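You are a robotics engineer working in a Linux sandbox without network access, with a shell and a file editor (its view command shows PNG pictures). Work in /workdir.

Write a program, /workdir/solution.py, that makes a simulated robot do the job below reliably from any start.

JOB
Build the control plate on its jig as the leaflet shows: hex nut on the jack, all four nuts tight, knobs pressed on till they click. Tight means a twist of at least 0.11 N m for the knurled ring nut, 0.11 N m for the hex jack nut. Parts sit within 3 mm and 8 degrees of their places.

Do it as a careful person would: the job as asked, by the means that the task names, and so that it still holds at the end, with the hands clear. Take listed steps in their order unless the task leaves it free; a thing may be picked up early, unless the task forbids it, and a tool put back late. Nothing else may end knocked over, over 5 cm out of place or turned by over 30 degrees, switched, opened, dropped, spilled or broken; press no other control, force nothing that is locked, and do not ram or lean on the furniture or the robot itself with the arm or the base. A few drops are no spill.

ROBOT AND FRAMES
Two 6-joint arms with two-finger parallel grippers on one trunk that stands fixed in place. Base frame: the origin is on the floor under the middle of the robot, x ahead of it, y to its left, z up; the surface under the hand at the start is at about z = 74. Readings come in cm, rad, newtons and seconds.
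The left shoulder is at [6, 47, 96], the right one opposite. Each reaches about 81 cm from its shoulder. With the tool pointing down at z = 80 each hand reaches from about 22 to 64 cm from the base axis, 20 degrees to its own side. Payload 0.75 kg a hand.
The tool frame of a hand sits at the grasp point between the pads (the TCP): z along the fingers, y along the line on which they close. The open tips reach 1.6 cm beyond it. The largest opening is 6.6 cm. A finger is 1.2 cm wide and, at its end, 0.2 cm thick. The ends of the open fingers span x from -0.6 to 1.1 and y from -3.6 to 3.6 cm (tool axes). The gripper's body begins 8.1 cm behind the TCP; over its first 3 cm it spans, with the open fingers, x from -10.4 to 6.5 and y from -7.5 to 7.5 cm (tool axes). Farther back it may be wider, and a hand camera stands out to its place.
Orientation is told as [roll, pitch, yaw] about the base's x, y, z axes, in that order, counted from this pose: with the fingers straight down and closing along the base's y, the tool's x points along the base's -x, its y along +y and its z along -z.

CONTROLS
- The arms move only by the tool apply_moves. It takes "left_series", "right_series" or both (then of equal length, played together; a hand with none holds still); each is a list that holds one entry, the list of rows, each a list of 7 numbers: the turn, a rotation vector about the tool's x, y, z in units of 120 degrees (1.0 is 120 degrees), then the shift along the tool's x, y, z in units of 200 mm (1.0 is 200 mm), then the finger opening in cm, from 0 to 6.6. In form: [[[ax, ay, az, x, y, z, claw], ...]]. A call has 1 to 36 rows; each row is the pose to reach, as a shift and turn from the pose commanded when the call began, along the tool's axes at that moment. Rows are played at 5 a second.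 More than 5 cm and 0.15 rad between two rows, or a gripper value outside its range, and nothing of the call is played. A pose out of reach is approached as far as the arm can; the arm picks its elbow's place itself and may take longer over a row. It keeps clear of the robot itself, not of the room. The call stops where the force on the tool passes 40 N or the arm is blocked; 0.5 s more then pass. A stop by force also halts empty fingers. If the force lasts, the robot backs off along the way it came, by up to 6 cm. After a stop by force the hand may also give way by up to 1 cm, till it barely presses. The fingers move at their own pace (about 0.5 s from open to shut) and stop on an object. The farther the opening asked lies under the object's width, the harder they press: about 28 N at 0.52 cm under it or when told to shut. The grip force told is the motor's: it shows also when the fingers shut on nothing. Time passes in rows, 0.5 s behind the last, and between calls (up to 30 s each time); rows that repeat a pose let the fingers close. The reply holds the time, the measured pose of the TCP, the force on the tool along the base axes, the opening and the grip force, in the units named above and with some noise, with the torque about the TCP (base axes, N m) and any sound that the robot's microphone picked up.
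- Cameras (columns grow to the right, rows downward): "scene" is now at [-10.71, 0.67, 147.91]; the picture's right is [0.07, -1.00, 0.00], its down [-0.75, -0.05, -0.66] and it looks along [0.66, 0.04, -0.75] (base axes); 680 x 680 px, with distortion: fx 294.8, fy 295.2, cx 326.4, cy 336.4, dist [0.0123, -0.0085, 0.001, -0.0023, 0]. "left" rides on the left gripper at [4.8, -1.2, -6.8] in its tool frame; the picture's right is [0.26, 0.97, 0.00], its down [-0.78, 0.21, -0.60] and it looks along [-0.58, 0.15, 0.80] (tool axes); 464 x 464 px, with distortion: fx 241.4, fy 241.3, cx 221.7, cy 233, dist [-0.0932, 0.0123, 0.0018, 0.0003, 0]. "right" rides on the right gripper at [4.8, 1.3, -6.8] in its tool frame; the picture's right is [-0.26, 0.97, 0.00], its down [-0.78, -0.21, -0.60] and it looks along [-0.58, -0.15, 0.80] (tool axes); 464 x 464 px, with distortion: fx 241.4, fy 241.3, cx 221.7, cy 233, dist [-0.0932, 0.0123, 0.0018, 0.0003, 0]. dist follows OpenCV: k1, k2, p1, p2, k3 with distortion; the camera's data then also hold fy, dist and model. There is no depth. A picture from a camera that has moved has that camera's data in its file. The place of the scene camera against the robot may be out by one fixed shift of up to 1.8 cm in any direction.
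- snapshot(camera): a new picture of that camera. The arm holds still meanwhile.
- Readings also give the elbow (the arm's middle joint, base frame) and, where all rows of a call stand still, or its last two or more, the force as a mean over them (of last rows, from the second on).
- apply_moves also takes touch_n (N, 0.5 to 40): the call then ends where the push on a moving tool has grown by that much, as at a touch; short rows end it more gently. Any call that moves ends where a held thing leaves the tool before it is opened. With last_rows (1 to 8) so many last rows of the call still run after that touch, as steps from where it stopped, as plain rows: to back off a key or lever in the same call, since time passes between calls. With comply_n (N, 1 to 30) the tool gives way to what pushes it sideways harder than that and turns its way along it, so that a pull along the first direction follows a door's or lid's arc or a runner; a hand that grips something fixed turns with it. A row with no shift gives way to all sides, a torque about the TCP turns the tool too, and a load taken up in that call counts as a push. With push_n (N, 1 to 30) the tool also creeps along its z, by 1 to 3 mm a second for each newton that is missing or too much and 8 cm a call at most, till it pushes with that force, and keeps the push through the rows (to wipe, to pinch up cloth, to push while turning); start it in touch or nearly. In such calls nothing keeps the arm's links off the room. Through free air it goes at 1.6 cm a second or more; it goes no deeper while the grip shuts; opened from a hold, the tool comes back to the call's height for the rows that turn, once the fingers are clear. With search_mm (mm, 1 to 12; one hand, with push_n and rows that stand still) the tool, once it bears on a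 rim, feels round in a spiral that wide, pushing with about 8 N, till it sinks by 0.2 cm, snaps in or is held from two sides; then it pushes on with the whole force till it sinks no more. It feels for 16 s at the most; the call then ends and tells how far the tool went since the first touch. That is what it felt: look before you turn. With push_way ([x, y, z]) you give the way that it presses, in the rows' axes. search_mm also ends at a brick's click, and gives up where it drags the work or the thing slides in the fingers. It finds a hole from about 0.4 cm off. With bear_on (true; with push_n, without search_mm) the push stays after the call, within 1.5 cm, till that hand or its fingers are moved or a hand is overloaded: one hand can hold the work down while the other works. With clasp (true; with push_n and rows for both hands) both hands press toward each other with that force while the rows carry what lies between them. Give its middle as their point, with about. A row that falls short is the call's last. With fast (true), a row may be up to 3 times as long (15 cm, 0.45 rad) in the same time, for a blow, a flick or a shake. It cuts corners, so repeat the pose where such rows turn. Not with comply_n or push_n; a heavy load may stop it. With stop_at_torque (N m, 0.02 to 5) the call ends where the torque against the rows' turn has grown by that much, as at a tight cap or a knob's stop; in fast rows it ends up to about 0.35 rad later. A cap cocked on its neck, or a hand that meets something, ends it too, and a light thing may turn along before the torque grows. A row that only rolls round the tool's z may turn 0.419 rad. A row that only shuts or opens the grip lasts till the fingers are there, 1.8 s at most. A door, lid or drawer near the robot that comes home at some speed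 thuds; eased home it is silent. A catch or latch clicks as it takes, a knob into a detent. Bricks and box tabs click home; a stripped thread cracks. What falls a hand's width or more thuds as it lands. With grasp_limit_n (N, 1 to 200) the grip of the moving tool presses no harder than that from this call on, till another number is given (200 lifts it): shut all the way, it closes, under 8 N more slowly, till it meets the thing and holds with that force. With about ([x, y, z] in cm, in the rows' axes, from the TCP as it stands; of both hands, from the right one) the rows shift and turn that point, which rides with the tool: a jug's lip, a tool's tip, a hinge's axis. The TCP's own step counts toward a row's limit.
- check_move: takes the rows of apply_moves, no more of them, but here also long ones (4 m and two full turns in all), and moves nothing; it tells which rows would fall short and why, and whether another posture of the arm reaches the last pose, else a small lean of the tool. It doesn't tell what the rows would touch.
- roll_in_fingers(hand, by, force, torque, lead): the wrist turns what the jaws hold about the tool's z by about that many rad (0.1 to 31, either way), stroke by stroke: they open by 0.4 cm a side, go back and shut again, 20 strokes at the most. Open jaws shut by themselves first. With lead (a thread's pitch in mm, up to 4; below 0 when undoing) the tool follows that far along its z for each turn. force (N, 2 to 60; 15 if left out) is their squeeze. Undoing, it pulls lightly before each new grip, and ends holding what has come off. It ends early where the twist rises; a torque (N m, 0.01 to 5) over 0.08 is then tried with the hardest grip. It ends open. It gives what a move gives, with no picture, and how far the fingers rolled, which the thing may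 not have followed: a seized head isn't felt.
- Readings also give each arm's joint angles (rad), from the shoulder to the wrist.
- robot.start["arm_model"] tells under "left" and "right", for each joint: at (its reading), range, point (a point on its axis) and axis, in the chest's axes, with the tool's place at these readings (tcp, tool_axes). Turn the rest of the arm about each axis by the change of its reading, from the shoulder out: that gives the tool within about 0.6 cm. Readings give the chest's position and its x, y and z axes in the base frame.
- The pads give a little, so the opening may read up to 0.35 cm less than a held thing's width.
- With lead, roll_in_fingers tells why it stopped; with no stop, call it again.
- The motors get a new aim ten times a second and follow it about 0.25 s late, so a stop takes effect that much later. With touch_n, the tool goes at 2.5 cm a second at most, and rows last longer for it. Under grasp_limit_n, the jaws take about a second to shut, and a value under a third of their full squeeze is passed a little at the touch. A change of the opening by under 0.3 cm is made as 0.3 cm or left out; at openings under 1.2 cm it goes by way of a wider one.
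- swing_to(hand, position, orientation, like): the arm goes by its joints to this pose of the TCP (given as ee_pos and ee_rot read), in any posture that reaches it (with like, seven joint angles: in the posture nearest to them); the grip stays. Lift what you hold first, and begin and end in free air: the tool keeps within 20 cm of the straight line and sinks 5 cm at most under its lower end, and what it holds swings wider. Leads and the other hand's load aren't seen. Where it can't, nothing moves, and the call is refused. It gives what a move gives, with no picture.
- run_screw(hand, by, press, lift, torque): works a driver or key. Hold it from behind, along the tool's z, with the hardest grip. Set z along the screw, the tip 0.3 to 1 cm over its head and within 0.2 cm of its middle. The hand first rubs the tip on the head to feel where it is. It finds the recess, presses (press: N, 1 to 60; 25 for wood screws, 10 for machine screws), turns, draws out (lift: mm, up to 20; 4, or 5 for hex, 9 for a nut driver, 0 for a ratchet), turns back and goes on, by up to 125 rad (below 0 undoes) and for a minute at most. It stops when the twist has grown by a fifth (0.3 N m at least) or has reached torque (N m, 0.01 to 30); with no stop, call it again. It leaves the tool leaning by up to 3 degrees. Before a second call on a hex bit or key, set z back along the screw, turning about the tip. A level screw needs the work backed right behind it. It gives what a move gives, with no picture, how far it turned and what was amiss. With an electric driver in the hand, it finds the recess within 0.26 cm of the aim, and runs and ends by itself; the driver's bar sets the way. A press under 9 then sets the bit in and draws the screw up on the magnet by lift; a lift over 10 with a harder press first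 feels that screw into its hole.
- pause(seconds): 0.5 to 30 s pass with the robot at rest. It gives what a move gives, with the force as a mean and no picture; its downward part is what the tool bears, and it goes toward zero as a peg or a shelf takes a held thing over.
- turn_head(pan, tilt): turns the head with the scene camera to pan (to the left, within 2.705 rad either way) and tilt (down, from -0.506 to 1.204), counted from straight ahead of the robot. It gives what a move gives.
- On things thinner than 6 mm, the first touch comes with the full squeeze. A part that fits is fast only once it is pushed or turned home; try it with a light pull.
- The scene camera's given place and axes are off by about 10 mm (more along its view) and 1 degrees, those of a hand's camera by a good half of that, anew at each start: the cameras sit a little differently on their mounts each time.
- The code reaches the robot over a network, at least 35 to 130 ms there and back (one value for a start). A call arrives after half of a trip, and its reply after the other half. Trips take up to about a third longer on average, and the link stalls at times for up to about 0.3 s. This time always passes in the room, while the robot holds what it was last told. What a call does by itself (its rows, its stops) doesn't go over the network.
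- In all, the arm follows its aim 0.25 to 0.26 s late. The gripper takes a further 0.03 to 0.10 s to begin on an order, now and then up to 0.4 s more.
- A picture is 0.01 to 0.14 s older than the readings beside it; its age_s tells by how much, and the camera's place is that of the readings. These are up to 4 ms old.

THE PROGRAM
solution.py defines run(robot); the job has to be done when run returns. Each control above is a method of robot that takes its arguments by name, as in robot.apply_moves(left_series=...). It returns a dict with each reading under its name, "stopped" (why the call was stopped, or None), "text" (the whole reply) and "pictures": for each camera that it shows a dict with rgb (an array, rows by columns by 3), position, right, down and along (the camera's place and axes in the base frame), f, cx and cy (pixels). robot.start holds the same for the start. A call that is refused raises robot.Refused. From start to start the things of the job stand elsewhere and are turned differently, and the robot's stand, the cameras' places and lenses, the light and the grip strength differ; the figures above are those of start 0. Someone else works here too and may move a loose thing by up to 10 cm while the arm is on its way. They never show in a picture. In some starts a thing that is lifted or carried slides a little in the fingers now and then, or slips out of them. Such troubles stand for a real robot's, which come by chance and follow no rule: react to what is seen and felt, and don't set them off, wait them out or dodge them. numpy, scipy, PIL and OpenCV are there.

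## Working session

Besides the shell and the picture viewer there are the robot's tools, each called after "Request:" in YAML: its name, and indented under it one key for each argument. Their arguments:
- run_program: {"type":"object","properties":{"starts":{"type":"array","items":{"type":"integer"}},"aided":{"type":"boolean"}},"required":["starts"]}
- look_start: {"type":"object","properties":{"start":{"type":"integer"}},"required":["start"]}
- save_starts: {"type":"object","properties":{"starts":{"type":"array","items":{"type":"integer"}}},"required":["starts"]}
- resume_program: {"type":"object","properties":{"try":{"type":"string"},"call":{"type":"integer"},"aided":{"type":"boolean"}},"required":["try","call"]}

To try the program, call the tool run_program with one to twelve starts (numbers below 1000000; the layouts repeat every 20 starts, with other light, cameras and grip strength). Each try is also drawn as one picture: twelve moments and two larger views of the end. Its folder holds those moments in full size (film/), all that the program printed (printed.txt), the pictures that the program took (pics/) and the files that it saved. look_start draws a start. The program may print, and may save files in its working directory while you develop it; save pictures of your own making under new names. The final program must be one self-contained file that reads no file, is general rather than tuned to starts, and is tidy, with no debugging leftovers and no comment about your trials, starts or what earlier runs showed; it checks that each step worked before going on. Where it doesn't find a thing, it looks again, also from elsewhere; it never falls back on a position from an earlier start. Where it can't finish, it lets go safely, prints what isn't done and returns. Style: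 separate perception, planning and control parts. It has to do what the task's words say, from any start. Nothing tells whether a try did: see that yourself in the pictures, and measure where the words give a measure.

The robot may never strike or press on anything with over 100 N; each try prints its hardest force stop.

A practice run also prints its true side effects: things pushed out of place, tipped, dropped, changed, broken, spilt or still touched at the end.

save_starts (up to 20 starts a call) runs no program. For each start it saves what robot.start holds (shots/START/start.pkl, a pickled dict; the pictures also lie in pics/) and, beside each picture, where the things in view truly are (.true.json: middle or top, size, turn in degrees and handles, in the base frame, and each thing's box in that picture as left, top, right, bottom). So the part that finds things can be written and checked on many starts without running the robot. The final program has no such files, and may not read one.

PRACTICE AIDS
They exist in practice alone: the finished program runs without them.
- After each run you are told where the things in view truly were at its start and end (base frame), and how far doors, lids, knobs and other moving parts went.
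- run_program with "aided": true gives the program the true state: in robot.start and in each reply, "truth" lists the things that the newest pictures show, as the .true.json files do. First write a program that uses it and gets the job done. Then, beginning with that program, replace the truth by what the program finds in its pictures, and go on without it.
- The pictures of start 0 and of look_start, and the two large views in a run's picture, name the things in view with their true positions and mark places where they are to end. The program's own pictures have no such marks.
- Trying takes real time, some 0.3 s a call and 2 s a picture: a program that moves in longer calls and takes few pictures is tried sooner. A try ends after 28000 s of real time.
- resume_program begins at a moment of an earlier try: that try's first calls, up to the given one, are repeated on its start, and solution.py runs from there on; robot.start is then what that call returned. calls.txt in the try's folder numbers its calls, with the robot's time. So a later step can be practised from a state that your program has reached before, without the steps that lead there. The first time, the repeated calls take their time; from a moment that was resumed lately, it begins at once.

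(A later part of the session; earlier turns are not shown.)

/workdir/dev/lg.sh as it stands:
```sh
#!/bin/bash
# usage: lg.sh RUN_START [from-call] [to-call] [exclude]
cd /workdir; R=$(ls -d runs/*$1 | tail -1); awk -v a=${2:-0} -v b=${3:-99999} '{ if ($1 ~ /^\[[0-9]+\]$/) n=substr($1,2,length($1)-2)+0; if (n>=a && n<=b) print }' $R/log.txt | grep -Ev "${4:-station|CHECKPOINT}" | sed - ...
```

View /tmp/m.jpg

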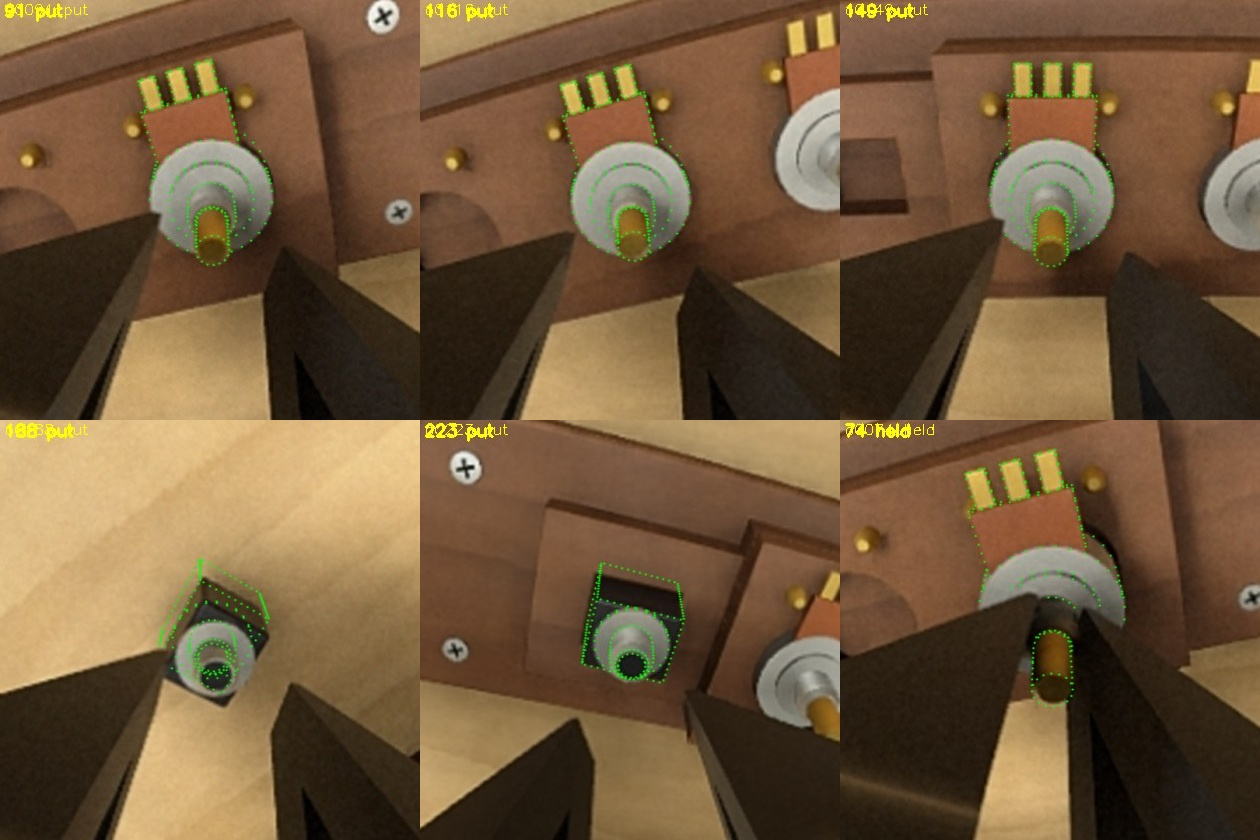

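```bash
cd /workdir; W=170 dev/lg.sh 031_start117 150 520 'station|CHECKPOINT|glide|found|home' | cut -c1-150
```

```text
[151] plan jack 0.581 left [-8.463 21.083 -0.001] 9.006 False True [0. -6.3 0.78]
[153] seen jack 0.712 [0.015 -0.049 0.002 -0. -0. 0.02 ]
[158] grip [-0.001 0.035 -0.043] 0.700 29.900 [-8.449 20.847 2.506]
[159] held jack 0.701 0.711 [0.026 -0.07 -0.019 0.001 -0.005 0.008]
[162] held jack 0.720 0.725 [-0.008 -0.011 -0.011 0.002 0.007 -0.014]
[168] gate 1.640 [-0.048 -0.032 1.719] 1.630 [0.001 -0.183 1.595] [2.8 -3.3 2.4]
[170] held jack 0.662 0.699 [-0.047 0.094 0.005 0.052 0.028 0.066]
[170] TROUBLE the jack cannot be set down as it is held
[172] held jack 0.725 0.707 [-0.023 0.019 0.009 0.009 0.005 0.058]
[175] held jack 0.748 0.749 [0.006 0. -0. -0.002 -0.003 0.018]
[188] put jack 0.294 [-10.053 -4.529 0.032] [-0. 0. -0.035]
[190] plan jack 0.140 right [-9.719 -4.752 0.001] 5.981 False True [0. -6.3 0.78]
[194] plan jack 0.141 right [-9.728 -4.771 -0. ] 6.014 False True [0. -6.3 0.78]
[196] seen jack 0.721 [-0.01 -0.001 0.001 0.001 -0. 0.008]
[203] grip [-0.045 -0.018 0.03 ] 0.720 30.000 [-9.573 -4.673 2.411]
[204] held jack 0.719 0.723 [-0. -0.01 0.019 -0.003 0.005 0.013]
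[207] held jack 0.650 0.667 [-0.001 -0.013 0.013 -0.004 -0.006 0.008]
[216] gate 1.640 [-0.011 -0.001 1.78 ] 1.616 [-0.108 -0.107 1.26 ] [-8.5 -11.1 1.8]
[223] put jack 0.681 [-0.016 -6.285 0.817] [0.009 -0.001 -0.023]
[223] STEP 4 plate
[223] plan plate 1.077 left [12. 0. 1.7] 20.380 False True [0. 0. 3.08]
[227] seen plate 0.808 [0.014 0.065 0.004 0. -0. -0.002]
[234] grip [-0.015 -0.032 -0.037] 3.500 29.800 [12.047 4.091 1.561]
[235] held plate 0.777 0.773 [0.008 0.007 -0.004 -0.002 -0.004 0.001]
[238] held plate 0.834 0.835 [-0. -0.001 0.014 -0.003 0.003 0. ]
[241] gate 4.980 [0.021 -0.009 5.042] 4.850 [0.096 -0.039 4.85 ] [-5.9 6.2 0.6]
[247] gate 3.880 [-0.055 -0.01 3.896] 3.805 [0.119 -0.124 3.797] [-6.3 7.3 3.8]
[249] held plate 0.807 0.807 [-0.017 0.02 0.026 -0.001 -0.002 -0.004]
[259] gate 4.980 [0.082 0.124 5.271] 4.949 [0.049 0.209 4.427] [0.5 0.6 1.5]
[269] gate 3.880 [0.075 -0.01 3.953] 3.802 [-0.015 0.101 3.451] [-4.1 2.7 2.5]
[277] put plate 0.890 [-0.015 0.004 3.045] [-0. -0.009 0.014]
[277] STEP 5 washer
[277] plan washer 1.923 right [-2.581 -15.897 1.6 ] 0.002 False False [-10. -4.5 0. ]
[281] plan washer 1.923 right [-2.581 -15.906 1.6 ] 0.003 False False [-10. -4.5 0. ]
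[283] seen washer 0.695 [-0.004 0.026 0.002 0. -0. -0.004]
[287] grip [-0.029 -0.055 -0.014] 1.700 30.300 [-2.48 -15.759 1.503]
[288] held washer 0.685 0.692 [0.003 0.023 0.004 0.005 -0.002 -0. ]
[291] held washer 0.568 0.586 [-0.001 -0.023 0.01 0.015 -0.002 -0. ]
[298] put washer 0.528 [-10.029 -4.462 0.001] [0. -0. -0.]
[298] plan washer 0.257 left [-10.029 -4.462 0.001] 0.005 True True [0. 6.3 3.28]
[302] plan washer 0.258 left [-9.958 -4.441 0. ] 0.001 True True [0. 6.3 3.28]
[304] seen washer 0.754 [0.012 0.007 0.002 -0. -0. -0.003]
[311] grip [-0.031 0.058 -0.049] 1.650 29.900 [-9.872 -4.667 0.002]
[312] held washer 0.721 0.742 [0.107 -0.127 0.035 -0.006 -0.007 0. ]
[315] held washer 0.681 0.684 [0.005 0.007 0.004 -0.005 -0.004 -0. ]
[321] gate 4.980 [0.045 -0.024 5.017] 4.866 [-0.247 0.18 4.385] [-2.7 2.9 2.1]
[326] gate 3.880 [-0.05 0.008 3.981] 3.702 [-0.106 0.051 3.702] [-7.2 6.2 2. ]
[332] put washer 0.854 [-0.132 6.326 3.296] [0. -0.012 0. ]
[332] STEP 6 washer
[332] plan washer 1.163 right [10.927 -17.105 1.087] 12.760 False True [0. 2.1 3.28]
[336] plan washer 1.168 right [10.931 -17.104 1.092] 13.054 False True [0. 2.1 3.28]
[338] seen washer 0.719 [0.042 0.038 0.009 0.01 0.02 0.049]
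[348] grip [-0.035 -0.067 -0.154] 1.650 30.100 [11.105 -17.186 1.131]
[349] held washer 0.633 0.642 [-0.003 -0. 0. 0.003 -0.001 -0.002]
[352] held washer 0.751 0.756 [0.002 -0.003 0.007 -0.003 -0.011 0.002]
[357] gate 4.980 [-0.045 -0.001 5.076] 5.064 [-0.091 -0.172 4.293] [0. -0.1 0.4]
[362] gate 3.880 [-0.029 -0.051 4.001] 3.712 [-0.052 -0.085 3.712] [-3.9 -5.8 1.7]
[367] put washer 0.854 [-0.046 2.088 3.326] [0.001 -0.002 -0.001]
[367] STEP 7 washer
[367] plan washer 0.741 right [1.814 -15.919 1.601] 11.996 False True [0. -2.1 3.28]
[369] plan washer 0.736 right [1.823 -15.922 1.601] 11.996 False True [0. -2.1 3.28]
[371] seen washer 0.705 [0.002 0.021 0.002 0. -0. 0. ]
[376] grip [0.029 0.026 0.047] 1.700 30.400 [1.766 -16.029 1.5 ]
[377] held washer 0.665 0.691 [0.017 0.003 0.016 0.007 -0.007 -0.002]
[381] held washer 0.766 0.764 [-0.007 -0.006 0. 0.002 0.001 0.001]
[386] gate 4.980 [-0.021 0.025 4.99 ] 4.969 [-0.087 -0.089 4.62 ] [-0.5 -1.6 1.7]
[389] gate 3.880 [-0.021 -0.055 3.871] 3.659 [-0.032 -0.045 3.659] [5.6 7.7 0.6]
[395] put washer 0.827 [0.017 -2.104 3.386] [-0.014 0.008 0.001]
[395] STEP 8 washer
[395] plan washer 0.354 right [6.446 -17.68 0.481] 6.001 True True [0. -6.3 3.28]
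[397] plan washer 0.353 right [6.42 -17.644 0.481] 6.001 True True [0. -6.3 3.28]
[399] seen washer 0.682 [0.049 0.045 0.003 0. -0. -0.004]
[407] grip [0.099 0.012 0.062] 1.650 30.300 [6.52 -17.335 0.577]
[408] held washer 0.708 0.638 [-0.009 0.041 0.024 0.01 0.002 -0. ]
[411] held washer 0.712 0.712 [0.001 0. 0.008 0.01 0.002 0. ]
[421] gate 3.880 [-0.178 -0.109 4.398] 3.969 [-0.109 -0.113 3.441] [-9.3 -12.2 0.8]
[427] put washer 0.780 [-0.005 -6.325 3.332] [0.001 0.004 0.001]
[427] STEP 9 ring nut
[427] plan ring nut 1.567 right [1.813 -21.504 1.601] 0.004 False False [-10. -4.5 0. ]
[429] plan ring nut 1.567 right [1.818 -21.503 1.601] 0.006 False False [-10. -4.5 0. ]
[431] seen ring nut 0.777 [0.012 0.01 0.002 0. -0. 0.001]
[435] grip [0.029 0.008 0.019] 1.570 30.000 [1.788 -21.503 1.495]
[436] held ring nut 0.770 0.768 [-0.007 -0.017 0.006 -0.001 -0. 0. ]
[439] held ring nut 0.757 0.752 [-0.001 -0.003 -0.001 -0.003 -0.001 -0. ]
[451] put ring nut 0.790 [-10.05 -4.588 0.025] [0. -0. 0.]
[451] plan ring nut 0.010 left [-10.05 -4.588 0.025] 0.005 True True [0. 6.3 3.65]
[455] plan ring nut 0.033 left [-10.03 -4.59 0.001] 0.008 True True [0. 6.3 3.65]
[457] seen ring nut 0.763 [0.004 -0.001 0.003 -0. -0. -0.001]
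[466] grip [-0.016 0.11 0.058] 1.600 30.600 [-9.959 -4.751 -0.025]
[467] held ring nut 0.655 0.542 [0.035 -0.025 0.014 -0.006 -0.006 -0. ]
[470] held ring nut 0.663 0.653 [0.007 0.004 -0.003 -0.001 0.002 0. ]
[477] gate 4.980 [-0.043 0.052 5.031] 4.812 [-0.099 0.103 4.812] [-7.8 7.1 1.3]
[492] put ring nut 0.763 [0.036 6.287 3.812] [-0.017 -0.001 0. ]
[499] regrip [0.037 0.003 0.236] 1.570 [0.098 6.103 3.667]
[503] stroke False 0.130 5.200 5.191 False [-0.17 -0.12 0.05] [0.182 6.183 3.575] [-5.9 5.4 4.4] 1.570 -0.005
[505] nut 5.193 0.702 [0.041 6.248 3.793] 0.233 0.002
[509] regrip [-0.098 0.061 0.229] 1.600 [0.138 6.044 3.683]
[513] stroke False 0.130 5.200 5.194 False [0.14 0.19 0.01] [0.285 6.231 3.543] [2.4 -2.4 6.3] 1.600 -0.004
[515] nut 10.388 0.647 [0.04 6.266 3.765] 0.265 -0.004
[520] regrip [-0.026 -0.06 0.339] 1.570 [0.076 6.151 3.547]
```

```bash
cd /workdir; W=170 dev/lg.sh 031_start117 1040 1170 'station|CHECKPOINT|found|home' | cut -c1-170
```

```text
[1041] glide 1 [-0.021 0.024 -0.075]
[1042] regrip [-0.021 0.024 -0.075] 1.400 [-0.067 -6.126 4.003]
[1044] TEXT right stopped in row 7 (right hand): the held thing left the tool; the commanded pose is now the measured one ["right joints allow a turn about the tool's z o
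[1044] stroke False 0.130 2.098 2.141 True [0.12 -0.17 0.01] [-0.083 -6.332 4.28 ] [-7. -8.3 0.2] 0.000 0.000
[1046] nut 21.906 0.353 [-0.083 -6.286 3.71 ] 0.396 -0.005
[1052] glide 5 [-0.062 -0.076 -0.094]
[1053] regrip [-0.062 -0.076 -0.094] 1.600 [-0.089 -6.096 3.848]
[1055] stroke False 0.190 2.140 2.227 False [0.18 -0.12 0.08] [0.602 -6.151 5.393] [-10. -15.8 -0.5] 1.600 -0.006
[1068] glide 8 [-0.023 -0.053 -0.32 ]
[1069] regrip [-0.023 -0.053 -0.32 ] 1.600 [-0.059 -6.028 4.225]
[1071] stroke True 0.130 2.091 2.204 False [0.22 -0.02 0.05] [0.163 -6.349 4.345] [-9.6 -14.1 2.6] 1.620 -0.005
[1073] nut 26.338 0.295 [-0.034 -6.25 3.902] 0.245 0.014
[1082] glide 8 [-0.104 -0.005 -0.143]
[1083] regrip [-0.104 -0.005 -0.143] 1.620 [-0.022 -6.009 4.275]
[1085] stroke True 0.130 2.051 2.169 False [0.17 -0.03 0.06] [0.166 -6.356 4.33 ] [-10.3 -14.7 2.1] 1.600 -0.008
[1095] glide 8 [-0.035 -0.023 -0.179]
[1096] regrip [-0.035 -0.023 -0.179] 1.600 [-0.014 -5.998 4.246]
[1098] stroke True 0.130 2.094 2.200 False [0.01 0.03 0.1 ] [0.195 -6.425 4.33 ] [-10.9 -14. 2.9] 1.620 -0.013
[1100] nut 30.719 0.311 [-0.003 -6.198 3.922] 0.118 -0.008
[1109] glide 8 [-0.088 -0.039 -0.184]
[1110] regrip [-0.088 -0.039 -0.184] 1.600 [0.124 -5.893 4.224]
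[1112] stroke True 0.130 2.104 2.218 False [0.21 -0.1 0.06] [0.304 -6.451 4.382] [-6.2 -10.3 1.6] 1.430 -0.002
[1122] glide 8 [0.04 -0.043 -0.14 ]
[1123] regrip [0.04 -0.043 -0.14 ] 1.400 [-0.123 -6.001 4.259]
[1125] stroke True 0.130 2.093 2.189 False [0.13 0. 0.08] [0.266 -6.32 4.295] [-10.7 -14.8 2.1] 1.400 -0.008
[1127] nut 35.128 0.349 [-0.039 -6.228 3.894] 0.555 0.017
[1136] glide 8 [-0.035 0.002 -0.202]
[1137] regrip [-0.035 0.002 -0.202] 1.400 [-0.108 -6.069 4.285]
[1139] stroke True 0.130 2.098 2.183 False [0.13 0.02 0.09] [0.103 -6.302 4.3 ] [-10.9 -15. 2.1] 1.400 -0.009
[1149] glide 8 [-0.06 -0.054 -0.182]
[1150] regrip [-0.06 -0.054 -0.182] 1.430 [0.036 -6.038 4.219]
[1152] stroke True 0.130 2.098 2.178 False [0.21 -0.02 0.04] [0.078 -6.366 4.346] [-10.6 -14.5 2.8] 1.400 -0.005
[1154] nut 39.496 0.604 [-0.07 -6.268 4.125] 1.026 0.033
[1159] glide 4 [0.118 0.016 0.103]
[1160] regrip [0.118 0.016 0.103] 0.000 [-0.44 -5.843 4.396]
[1160] TROUBLE the fingers missed the hex nut
[1166] glide 1 [0.086 0.088 0.023]
[1167] regrip [0.086 0.088 0.023] 0.000 [-0.1 -6.242 4.243]
[1167] TROUBLE the fingers missed the hex nut
```

```bash
cd /workdir; W=170 dev/lg.sh 031_start117 880 1045 'station|CHECKPOINT|found|home|held|seen|plan' | cut -c1-150; grep -h "stroke" runs/031_start*/log.txt | awk '{print $5}' | awk '{printf "%d\n",$1+0.5}' | sort | uniq -c
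```

```text
[882] stroke False 0.130 5.200 5.191 False [0. -0.07 0.03] [0.186 -2.185 3.657] [2. -2.5 6.2] 1.550 -0.004
[884] nut 25.921 0.576 [0.051 -2.117 3.618] 0.481 0.001
[888] glide 1 [-0.024 0.035 0.117]
[889] regrip [-0.024 0.035 0.117] 1.550 [0.092 -2.299 3.603]
[893] stroke True 0.130 5.200 5.192 False [-0.18 -0.05 0.02] [0.222 -2.206 3.518] [-2.2 1.6 5.6] 1.550 -0.002
[895] nut 31.113 0.591 [0.068 -2.135 3.564] 0.705 0.007
[898] glide 0 [-0.005 -0.018 0.066]
[899] regrip [-0.005 -0.018 0.066] 1.550 [0.05 -2.305 3.61 ]
[903] stroke True 0.130 5.200 5.188 False [-0.27 -0.03 0.07] [0.198 -2.184 3.43 ] [-7.4 7.2 4.7] 1.550 -0.007
[905] nut 36.301 0.653 [0.074 -2.13 3.493] 0.451 -0.000
[908] glide 0 [-0.002 -0.003 -0.056]
[909] regrip [-0.002 -0.003 -0.056] 1.550 [0.056 -2.341 3.632]
[911] TEXT left stopped in row 19 (left hand): the torque grew by the amount asked; the commanded pose is now the measured one ["left joints allow a t
[911] stroke True 0.130 5.200 2.039 True [0.02 0.01 -0.11] [-0.18 -2.047 3.481] [3.1 -2.4 0.2] 1.550 0.000
[913] nut 38.327 0.676 [0.035 -2.11 3.373] 0.385 0.004
[915] glide 1 [0.009 0.065 -0.042]
[916] regrip [0.009 0.065 -0.042] 1.550 [0.043 -2.312 3.655]
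[920] stroke True 0.190 5.200 5.179 False [0.04 0.25 0.12] [0.052 -2.123 4.023] [-0.8 0.3 6.9] 0.470 -0.027
[922] nut 43.494 0.730 [0.029 -2.142 3.384] 0.215 0.000
[932] glide 7 [-0.062 0.036 0.01 ]
[933] regrip [-0.062 0.036 0.01 ] 1.550 [0.109 -2.347 3.583]
[935] TEXT left stopped in row 3 (left hand): the torque grew by the amount asked; the commanded pose is now the measured one ["left joints allow a tu
[935] stroke True 0.130 5.200 0.107 True [0.17 0.17 -0.04] [0.035 -2.503 3.549] [6.4 -7.8 0.2] 1.550 0.000
[937] nut 43.592 0.671 [0.012 -2.165 3.423] 0.166 0.006
[938] STEP 12 hex nut
[952] glide 5 [0.08 0.047 0.09 ]
[953] grip [0.08 0.047 0.09 ] 1.430 29.900 [10.632 -21.407 1.505]
[960] glide 2 [-0.042 0.019 0.016]
[962] gate 3.880 [0.042 -0.019 3.964] 3.964 [0.01 0.051 3.887] [-12.8 -14.8 2.3]
[972] put hex nut 0.722 [0.042 -6.278 3.93 ] [-0.003 -0.007 -0.007]
[978] glide 4 [0.123 0.084 0.297]
[979] regrip [0.123 0.084 0.297] 1.430 [-0.073 -6.149 3.818]
[981] stroke False 0.130 1.981 2.097 False [0.17 -0.04 0.05] [0.096 -6.264 3.779] [-11.6 -15.9 0.2] 1.430 -0.006
[983] glide 0 [-0.09 0.037 0.289]
[984] regrip [-0.09 0.037 0.289] 1.430 [0.061 -6.093 3.812]
[986] stroke False 0.130 2.097 2.216 False [0.2 -0.04 0.08] [0.124 -6.317 3.748] [-12.3 -15.3 0.2] 1.430 -0.006
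[988] nut 4.319 0.672 [-0.029 -6.272 3.82 ] 0.573 0.008
[989] glide 0 [0.027 -0.097 0.044]
[990] regrip [0.027 -0.097 0.044] 1.400 [-0.102 -5.972 3.933]
[992] stroke False 0.130 2.137 2.252 False [-0.2 0.07 0.01] [0.295 -6.349 3.999] [4.2 3.6 1.4] 1.400 -0.007
[995] glide 1 [-0.024 -0.025 0.367]
[996] regrip [-0.024 -0.025 0.367] 1.400 [-0.131 -6.138 3.622]
[998] stroke False 0.130 2.100 2.216 False [0.24 -0.1 0.06] [0.238 -6.308 3.653] [-11.4 -14.8 0.9] 1.400 -0.005
[1000] nut 8.792 0.679 [-0.058 -6.284 3.821] 0.471 0.054
[1005] glide 4 [-0.033 0.066 0.383]
[1006] regrip [-0.033 0.066 0.383] 1.400 [-0.072 -6.14 3.551]
[1008] stroke False 0.130 2.095 2.209 False [0.09 -0.02 0.03] [0.222 -6.372 3.575] [-3.7 -7.6 0. ] 1.400 -0.003
[1011] glide 1 [-0.073 -0.071 -0.039]
[1012] regrip [-0.073 -0.071 -0.039] 1.400 [0.022 -5.99 4.012]
[1014] stroke False 0.130 2.094 2.201 False [0.26 -0.16 0.03] [0.228 -6.438 4.177] [-10.7 -13.6 0.7] 1.400 -0.004
[1016] nut 13.204 0.622 [-0.066 -6.277 3.821] 0.439 0.017
[1020] glide 3 [0.021 0.03 -0.041]
[1021] regrip [0.021 0.03 -0.041] 1.400 [-0.153 -6.141 4.019]
[1023] stroke False 0.130 2.097 2.199 False [0.21 -0.19 0.04] [0.194 -6.324 4.201] [-9.2 -14.7 -0.5] 1.400 -0.001
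[1027] glide 2 [-0.005 0.014 0.034]
[1028] regrip [-0.005 0.014 0.034] 1.400 [-0.084 -6.073 3.908]
[1030] stroke False 0.130 2.094 2.183 False [0.11 -0.07 0.05] [0.261 -6.343 4.048] [-4.1 -6.9 -0.1] 1.400 -0.005
[1032] nut 17.587 0.651 [-0.084 -6.288 3.767] 0.541 0.023
[1035] glide 2 [-0.05 0.051 -0.013]
[1036] regrip [-0.05 0.051 -0.013] 1.400 [-0.1 -6.16 3.944]
[1038] stroke False 0.130 2.093 2.178 False [0.26 -0.16 0.04] [0.148 -6.405 4.027] [-9.2 -13. -0.9] 1.400 -0.005
[1041] glide 1 [-0.021 0.024 -0.075]
[1042] regrip [-0.021 0.024 -0.075] 1.400 [-0.067 -6.126 4.003]
[1044] stroke False 0.130 2.098 2.141 True [0.12 -0.17 0.01] [-0.083 -6.332 4.28 ] [-7. -8.3 0.2] 0.000 0.000
     35 1
     67 2
      1 4
    188 5
```

```bash
cd /workdir; wc -l src/*; cat src/0_dev.py src/1_geometry.py src/2_models.py
```

```text
   17 src/0_dev.py
  186 src/1_geometry.py
  155 src/2_models.py
  163 src/3_view.py
  246 src/4_find.py
  349 src/5_arm.py
   98 src/6_see.py
  209 src/7_plan.py
  451 src/8_job.py
 1874 total
def note(*a):
    import numpy as np
    def f(x):
        if isinstance(x,np.ndarray): return np.array2string(x,precision=3,suppress_small=True,max_line_width=250)
        if isinstance(x,(float,np.floating)): return f'{x:.3f}'
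        return str(x)
    line=' '.join([f'[{CALLS[0]}]']+[f(x) for x in a])
    if LOG[0] is None: print(line)
    else: LOG[0].write(line+'\n'); LOG[0].flush()
CALLS=[0]; LOG=[None]
LAGS=[]
SHOWN=[None]
def SHOW(*a):
    if SHOWN[0]: SHOWN[0](*a)
CHECKS=[None]
def CHECK(*a):
    if CHECKS[0]: CHECKS[0](*a)
import collections
import functools
import itertools

import cv2
import numpy as np
from scipy.spatial import ConvexHull
from scipy.spatial.transform import Rotation

X_AXIS, Y_AXIS, UP = np.eye(3)
deg = np.radians
norm = np.linalg.norm


class Trouble(Exception):
    """A step did not work."""


# ============================================================ geometry

def turn(vector):
    return cv2.Rodrigues(np.asarray(vector, float).reshape(3, 1))[0]


def turn_vector(R):
    return Rotation.from_matrix(R).as_rotvec()


def pose(position=(0, 0, 0), R=None):
    T = np.eye(4)
    T[:3, 3] = position
    if R is not None:
        T[:3, :3] = R
    return T


def upright(position, yaw=0.0):
    return pose(position, turn(UP * yaw))


def inverse(T):
    return pose(-T[:3, :3].T @ T[:3, 3], T[:3, :3].T)


def carry(T, points):
    return np.asarray(points, float) @ T[:3, :3].T + T[:3, 3]


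def twist(step, pivot):
    """The motion that turns by step[3:] about pivot and shifts by step[:3]."""
    R = turn(step[3:])
    return pose(pivot - R @ pivot + step[:3], R)


def untwist(T, pivot):
    return np.r_[carry(T, pivot) - pivot, turn_vector(T[:3, :3])]


def shifted(T, shift):
    return pose(shift) @ T


def unit(v):
    return v / (norm(v, axis=-1, keepdims=True) + 1e-12)


def wrap(angle, period=2 * np.pi):
    return (angle + period / 2) % period - period / 2


def yaw_of(T):
    return np.arctan2(T[1, 0] - T[0, 1], T[0, 0] + T[1, 1])


def tilt_of(T):
    return np.arccos(np.clip(T[2, 2], -1, 1))


def circle(radius, x=0.0, y=0.0, sides=24):
    a = np.arange(sides) * 2 * np.pi / sides
    if sides > 6:
        radius *= 1 + (np.pi / sides) ** 2 / 3
    return np.c_[x + radius * np.cos(a), y + radius * np.sin(a)]


def rectangle(x0, x1, y0, y1):
    return np.array([[x0, y0], [x1, y0], [x1, y1], [x0, y1]], float)


def level(outline, z):
    return np.c_[outline, np.full(len(outline), z)]


def fill(size, points):
    """A mask of the convex hull of (column, row) points."""
    hull = cv2.convexHull(np.rint(np.clip(points, -2000, 2000) * 16).astype(np.int32))
    return cv2.fillConvexPoly(np.zeros(size, np.uint8), hull, 1, shift=4) > 0


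class Solid:
    """A convex body, with sample points along its edges and along rims drawn on its faces."""

    def __init__(self, corners, tone=None, step=0.25, rims=()):
        self.corners, self.tone, self.rims = np.asarray(corners, float), tone, rims
        hull = ConvexHull(self.corners)
        faces = hull.equations
        self.planes = faces[np.unique(faces.round(6), axis=0, return_index=True)[1]]
        self.middle = self.corners.mean(0)
        self.radius = norm(self.corners - self.middle, axis=1).max()
        edges = []
        for i, (simplex, neighbours) in enumerate(zip(hull.simplices, hull.neighbors)):
            for k, j in enumerate(neighbours):
                if i < j and faces[i, :3] @ faces[j, :3] < 0.99999:
                    edges.append((*self.corners[np.delete(simplex, k)], faces[i, :3], faces[j, :3]))
        for rim, normal in rims:
            edges += [(a, b, normal, normal) for a, b in zip(rim, np.roll(rim, 1, 0))]
        points, spans, normals = [], [], []
        for a, b, n1, n2 in edges:
            count = max(1, int(norm(b - a) / step + 0.8))
            points += [a + (b - a) * (k + 0.5) / count for k in range(count)]
            spans += [(b - a) / count] * count
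            normals += [(n1, n2)] * count
        self.points, self.spans, self.normals = map(np.array, (points, spans, normals))
        bend = (self.normals[:, 0] * self.normals[:, 1]).sum(1)
        self.sharp = (bend < 0.7) | (bend > 0.99999)

    def shows(self, eye):
        """Which edge samples are outline or crease as seen from eye."""
        front = np.einsum("nkj,nj->nk", self.normals, eye - self.points) > 0
        return (front[:, 0] != front[:, 1]) | (front[:, 0] & self.sharp)

    def entry(self, eye, points, margin=0.0):
        """The share of the way from eye to each point at which it enters the solid, else inf."""
        way = points - eye
        t = np.clip(way @ (self.middle - eye) / (way * way).sum(1), 0, 1)
        near = norm(eye + t[:, None] * way - self.middle, axis=1) < self.radius + 2 * margin + 0.02
        share = np.full(len(points), np.inf)
        if near.any():
            rate = way[near] @ self.planes[:, :3].T
            t = -(self.planes[:, :3] @ eye + self.planes[:, 3] - margin) / np.where(rate == 0, 1e-12, rate)
            first, last = np.where(rate < 0, t, 0).max(1), np.where(rate >= 0, t, 1).min(1)
            share[near] = np.where(first < np.minimum(last, 1), first, np.inf)
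        return share

    def distance(self, points):
        return (points @ self.planes[:, :3].T + self.planes[:, 3]).max(1)


def prism(outline, z0, z1, tone=None, holes=(), step=0.25, through=False):
    rims = [(level(h, z1), UP) for h in holes] + [(level(h, z0), -UP) for h in holes if through]
    return Solid(np.vstack([level(outline, z0), level(outline, z1)]), tone, step, rims)


def lathe(profile, tone, step=0.15):
    return Solid(np.vstack([level(circle(r), z) for r, z in profile]), tone, step)


class Shape:
    """A rigid body made of convex solids."""

    def __init__(self, solids):
        self.solids = solids
        self.points = np.vstack([s.points for s in solids])
        self.spans = np.vstack([s.spans for s in solids])
        self.corners = np.vstack([s.corners for s in solids])
        self.middle = (self.corners.min(0) + self.corners.max(0)) / 2
        self.radius = norm(self.corners - self.middle, axis=1).max()

    def entries(self, eye, points, margin=0.0):
        return np.array([s.entry(eye, points, margin) for s in self.solids])

    def hides(self, eye, points, margin=0.0):
        way = unit(points - eye)
        near = norm(np.cross(way, self.middle - eye), axis=1) < self.radius + 2 * margin + 0.02
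        hidden = np.zeros(len(points), bool)
        if near.any():
            hidden[near] = np.isfinite(self.entries(eye, points[near], margin)).any(0)
        return hidden

    def shows(self, eye):
        index = np.flatnonzero(np.concatenate([s.shows(eye) for s in self.solids]))
        return index[~self.hides(eye, self.points[index], -0.004)]

    def distance(self, points):
        return np.min([s.distance(points) for s in self.solids], axis=0)


# ============================================================ the station and its parts
# The work frame has its origin on the bench under the middle of the jig, x away from the robot.

BENCH_HEIGHT = 74.0
POST_Y = (6.3, 2.1, -2.1, -6.3)             # three pots and the jack
BLOCK_TOP, LOW_BLOCK_TOP, BOARD_TOP = 2.48, 1.64, 0.5
POT_FLOOR, JACK_FLOOR = 1.8, 0.78
PLATE_SEAT, WASHER_SEAT, NUT_SEAT, KNOB_SEAT = 3.08, 3.28, 3.43, 4.03
BUSHING_TOP, SHAFT_TOP, PIN_TOP = 3.88, 4.98, 1.92
PLATE_STAND = np.array([12.0, 0.0, 1.7])
PEG_X = (-2.6, 1.8, 6.2, 10.6)
WASHER_PEG_Y, NUT_PEG_Y, PEG_TOP = -15.9, -21.5, 1.6
PEGS = [np.array([x, y, PEG_TOP]) for y in (WASHER_PEG_Y, NUT_PEG_Y) for x in PEG_X]
LEANING = pose((1.17, 0, -0.52), turn(Y_AXIS * deg(41)))     # a ring that leans on a peg
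BENCH = (-20.0, 19.0)                       # from its front edge to the leaflets
LEAFLET_FOOT, LEAFLET_SLANT = 18.0, 0.65
BOARD = (-5.97, 13.97, -23.97, -13.03)


def jig_solids():
    screws = [circle(0.32, x, y, 12) for x in (-2.2, 2.2) for y in (-10.41, 10.41)]
    pockets = [circle(1.24, 0, y, 32) for y in POST_Y[:3]]
    socket = rectangle(-0.86, 0.86, POST_Y[3] - 1.01, POST_Y[3] + 1.01)
    pins = [prism(circle(0.12, -1.77, y + side, 8), BLOCK_TOP, 2.97, "brass")
            for y in POST_Y[:3] for side in (-1.05, 1.05)]
    return [prism(rectangle(-3.39, 3.39, -11.48, 11.48), 0, 0.77, "walnut", screws, 0.4),
            prism(rectangle(-2.59, 2.59, -4.2, 8.6), 0.77, BLOCK_TOP - 0.02, "walnut", pockets, 0.4),
            prism(rectangle(-1.97, 1.97, -8.58, -4.2), 0.77, LOW_BLOCK_TOP - 0.02, "walnut", [socket], 0.3),
            *pins]


def board_solids():
    screws = [circle(0.32, x, y, 12) for x in (-5.3, 13.3) for y in (-23.29, -13.7)]
    solids = [prism(rectangle(*BOARD), 0, BOARD_TOP - 0.02, "wood", screws, 0.5)]
    for x in PEG_X:
        for y in (WASHER_PEG_Y, NUT_PEG_Y):
            solids += [prism(circle(0.58, x, y, 12), BOARD_TOP, PEG_TOP - 0.04, "wood", step=0.4),
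                       prism(circle(0.27, x, y, 8), PEG_TOP - 0.04, PIN_TOP, "wood", step=0.4)]
    return solids


def pot_solids():
    lugs = [prism(rectangle(-2.49, -1.96, y - 0.145, y + 0.145), 0.9, 0.97, "brass", step=0.15)
            for y in (-0.52, 0, 0.52)]
    return [prism(circle(1.2, sides=32), 0, 1.08, "steel"),
            prism(circle(0.82), 1.08, 1.28, "steel"),
            lathe([(0.447, 1.28), (0.447, 1.9), (0.3, 2.08)], "steel"),
            prism(circle(0.275, sides=16), 2.08, 3.18, "brass", step=0.15),
            prism(rectangle(-1.96, -0.8, -0.79, 0.79), 0.9, 1.03, "orange", step=0.15), *lugs]


def jack_solids():
    return [prism(rectangle(-0.78, 0.78, -0.93, 0.93), 0, 2.09, "black", step=0.15),
            prism(circle(0.795), 2.09, 2.2, "steel"),
            lathe([(0.445, 2.2), (0.445, 2.85), (0.34, 3.05)], "steel"),
            prism(circle(0.275, sides=16), 3.0, 3.1, "black")]


def plate_solids():
    a = np.linspace(0, np.pi, 17)
    end = np.c_[1.8 * np.cos(a), 7.6 + 1.8 * np.sin(a)]
    holes = [circle(0.48, 0, y, 16) for y in POST_Y] + [circle(0.18, 0, y, 10) for y in (-8.51, 8.51)]
    return [prism(np.vstack([end, -end]), 0, 0.2, "steel", holes, 0.4, through=True)]


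def ring_solids(outline, hole, height, tone):
    return [prism(outline, 0, height, tone, [circle(hole, sides=20)], 0.15, through=True)]


class Kind:
    """A sort of part: its shape, where the finger tips take it and how it may be turned."""

    def __init__(self, name, solids, grip_width, grip_height, leeway, easy_lean, period=None):
        self.name, self.shape = name, Shape(solids)
        self.grip_width, self.grip_height = grip_width, grip_height
        self.leeway = leeway            # how much higher the tips may take it, or let it go
        self.easy_lean = deg(easy_lean)
        self.period = period            # turn after which it looks the same; None if round
        self.height = self.shape.corners[:, 2].max()
        self.falls = []                 # how it may lie on a level top when it has toppled


class Part:
    """A part at pose T; score tells how well it was seen, and from how far."""

    def __init__(self, kind, T, score=0.0, distance=0.0):
        self.kind, self.T, self.score, self.distance = kind, T, score, distance

    @property
    def middle(self):
        return carry(self.T, UP * self.kind.height / 2)

    @property
    def body(self):
        return self.kind.shape, self.T


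class Relief:
    """The height of the highest thing over each cell of the bench."""

    CELL, CORNER, SIZE = 0.15, np.array([-30.0, -50.0]), (480, 700)

    def __init__(self, bodies=()):
        self.grid = np.zeros(self.SIZE, np.float32)
        for shape, T in bodies:
            for solid in shape.solids:
                corners = carry(T, solid.corners)
                cells = (corners[:, :2] - self.CORNER) / self.CELL
                low = np.maximum(cells.min(0).astype(int), 0)
                patch = self.grid[low[0]:max(0, int(cells[:, 0].max()) + 2), low[1]:max(0, int(cells[:, 1].max()) + 2)]
                if patch.size:
                    np.maximum(patch, fill(patch.shape, (cells - low)[:, ::-1]) * corners[:, 2].max(), out=patch)

    @classmethod
    def cells(cls, points):
        index = np.clip(np.rint((points[..., :2] - cls.CORNER) / cls.CELL).astype(int), 0, np.array(cls.SIZE) - 1)
        return index[..., 0], index[..., 1]

    def at(self, points):
        return self.grid[self.cells(points)]


STATION = Shape(jig_solids() + board_solids())
STAND = Shape([prism(rectangle(10.4, 13.6, -8.55, 8.55), 0, 0.2, "wood", step=0.5),
               prism(rectangle(11.2, 12.8, -7.6, 7.6), 0.2, 1.7, "wood", step=0.5)])
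PLATFORM = Shape([prism(rectangle(0, 20, -45, 45), 0, 82.9, step=20)])      # the robot's own, in the base frame
FIXTURES = [(STATION, np.eye(4)), (STAND, np.eye(4))]
POT = Kind("pot", pot_solids(), 0.89, 1.48, 0.1, 16, 2 * np.pi)
JACK = Kind("jack", jack_solids(), 0.89, 2.4, 0.1, 16, np.pi)
PLATE = Kind("plate", plate_solids(), 3.6, -0.2, 0.3, 30, np.pi)
WASHER = Kind("washer", ring_solids(circle(0.89, sides=32), 0.48, 0.15, "brass"), 1.78, -0.12, 0.22, 20)
RING_NUT = Kind("ring nut", ring_solids(circle(0.83, sides=32), 0.45, 0.4, "black"), 1.66, -0.05, 0.2, 22)
HEX_NUT = Kind("hex nut", ring_solids(circle(0.866, sides=6), 0.46, 0.4, "steel"), 1.6, -0.05, 0.2, 22, np.pi / 3)
KNOB = Kind("knob", [lathe(((0.98, 0), (0.98, 1.45), (0.7, 1.67), (0.3, 1.79)), "cream")], 1.96, 0.35, 0.5, 20)
RINGS, TALL_PARTS = (WASHER, RING_NUT, HEX_NUT), (POT, JACK, KNOB)

# The hand, in its tool frame.
TIP_Z, TIP_X0, TIP_X1 = 1.55, -0.1, 0.87
TIP = np.array([(TIP_X0 + TIP_X1) / 2, 0, TIP_Z])
FINGER_END = np.array([(TIP_X1, 0, TIP_Z), (TIP_X0, 0, TIP_Z), (TIP_X1, 0.21, TIP_Z), (TIP_X0, 0.21, TIP_Z),
                       (1.68, 0.39, -2.5), (-1.56, 0.39, -2.5), (1.68, 1.99, -2.5), (-1.56, 1.2, -2.5)])
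FINGER_ROOT = np.vstack([FINGER_END[4:], [(3.4, 0.7, -5.5), (3.4, 3.2, -5.5), (-2.6, 0.7, -5.5), (-2.6, 2.6, -5.5),
                                          (2.0, 0.8, -8.1), (2.0, 3.2, -8.1), (-2.6, 0.8, -8.1), (-2.6, 3.2, -8.1)]])
HAND_BODY = Shape([prism(rectangle(-2.8, 3.0, -7.5, 7.5), -13, -8.1, step=1.5),
                   prism(rectangle(3.0, 6.5, -2.8, 2.8), -11, -6.6, step=1.5),
                   prism(rectangle(-10.4, -2.8, -2.6, 2.6), -13, -8.1, step=1.5)])
FINGER = Shape([Solid(FINGER_END, "black", 0.12), Solid(FINGER_ROOT, "black", 1.0)])
OTHER_FINGER = Shape([Solid(s.corners * [1, -1, 1], "black", step) for s, step in zip(FINGER.solids, (0.12, 1.0))])


def fingers_at(tool, opening):
    """Both fingers as (shape, pose)."""
    return [(FINGER, tool @ pose((0, opening / 2, 0))), (OTHER_FINGER, tool @ pose((0, -opening / 2, 0)))]
```

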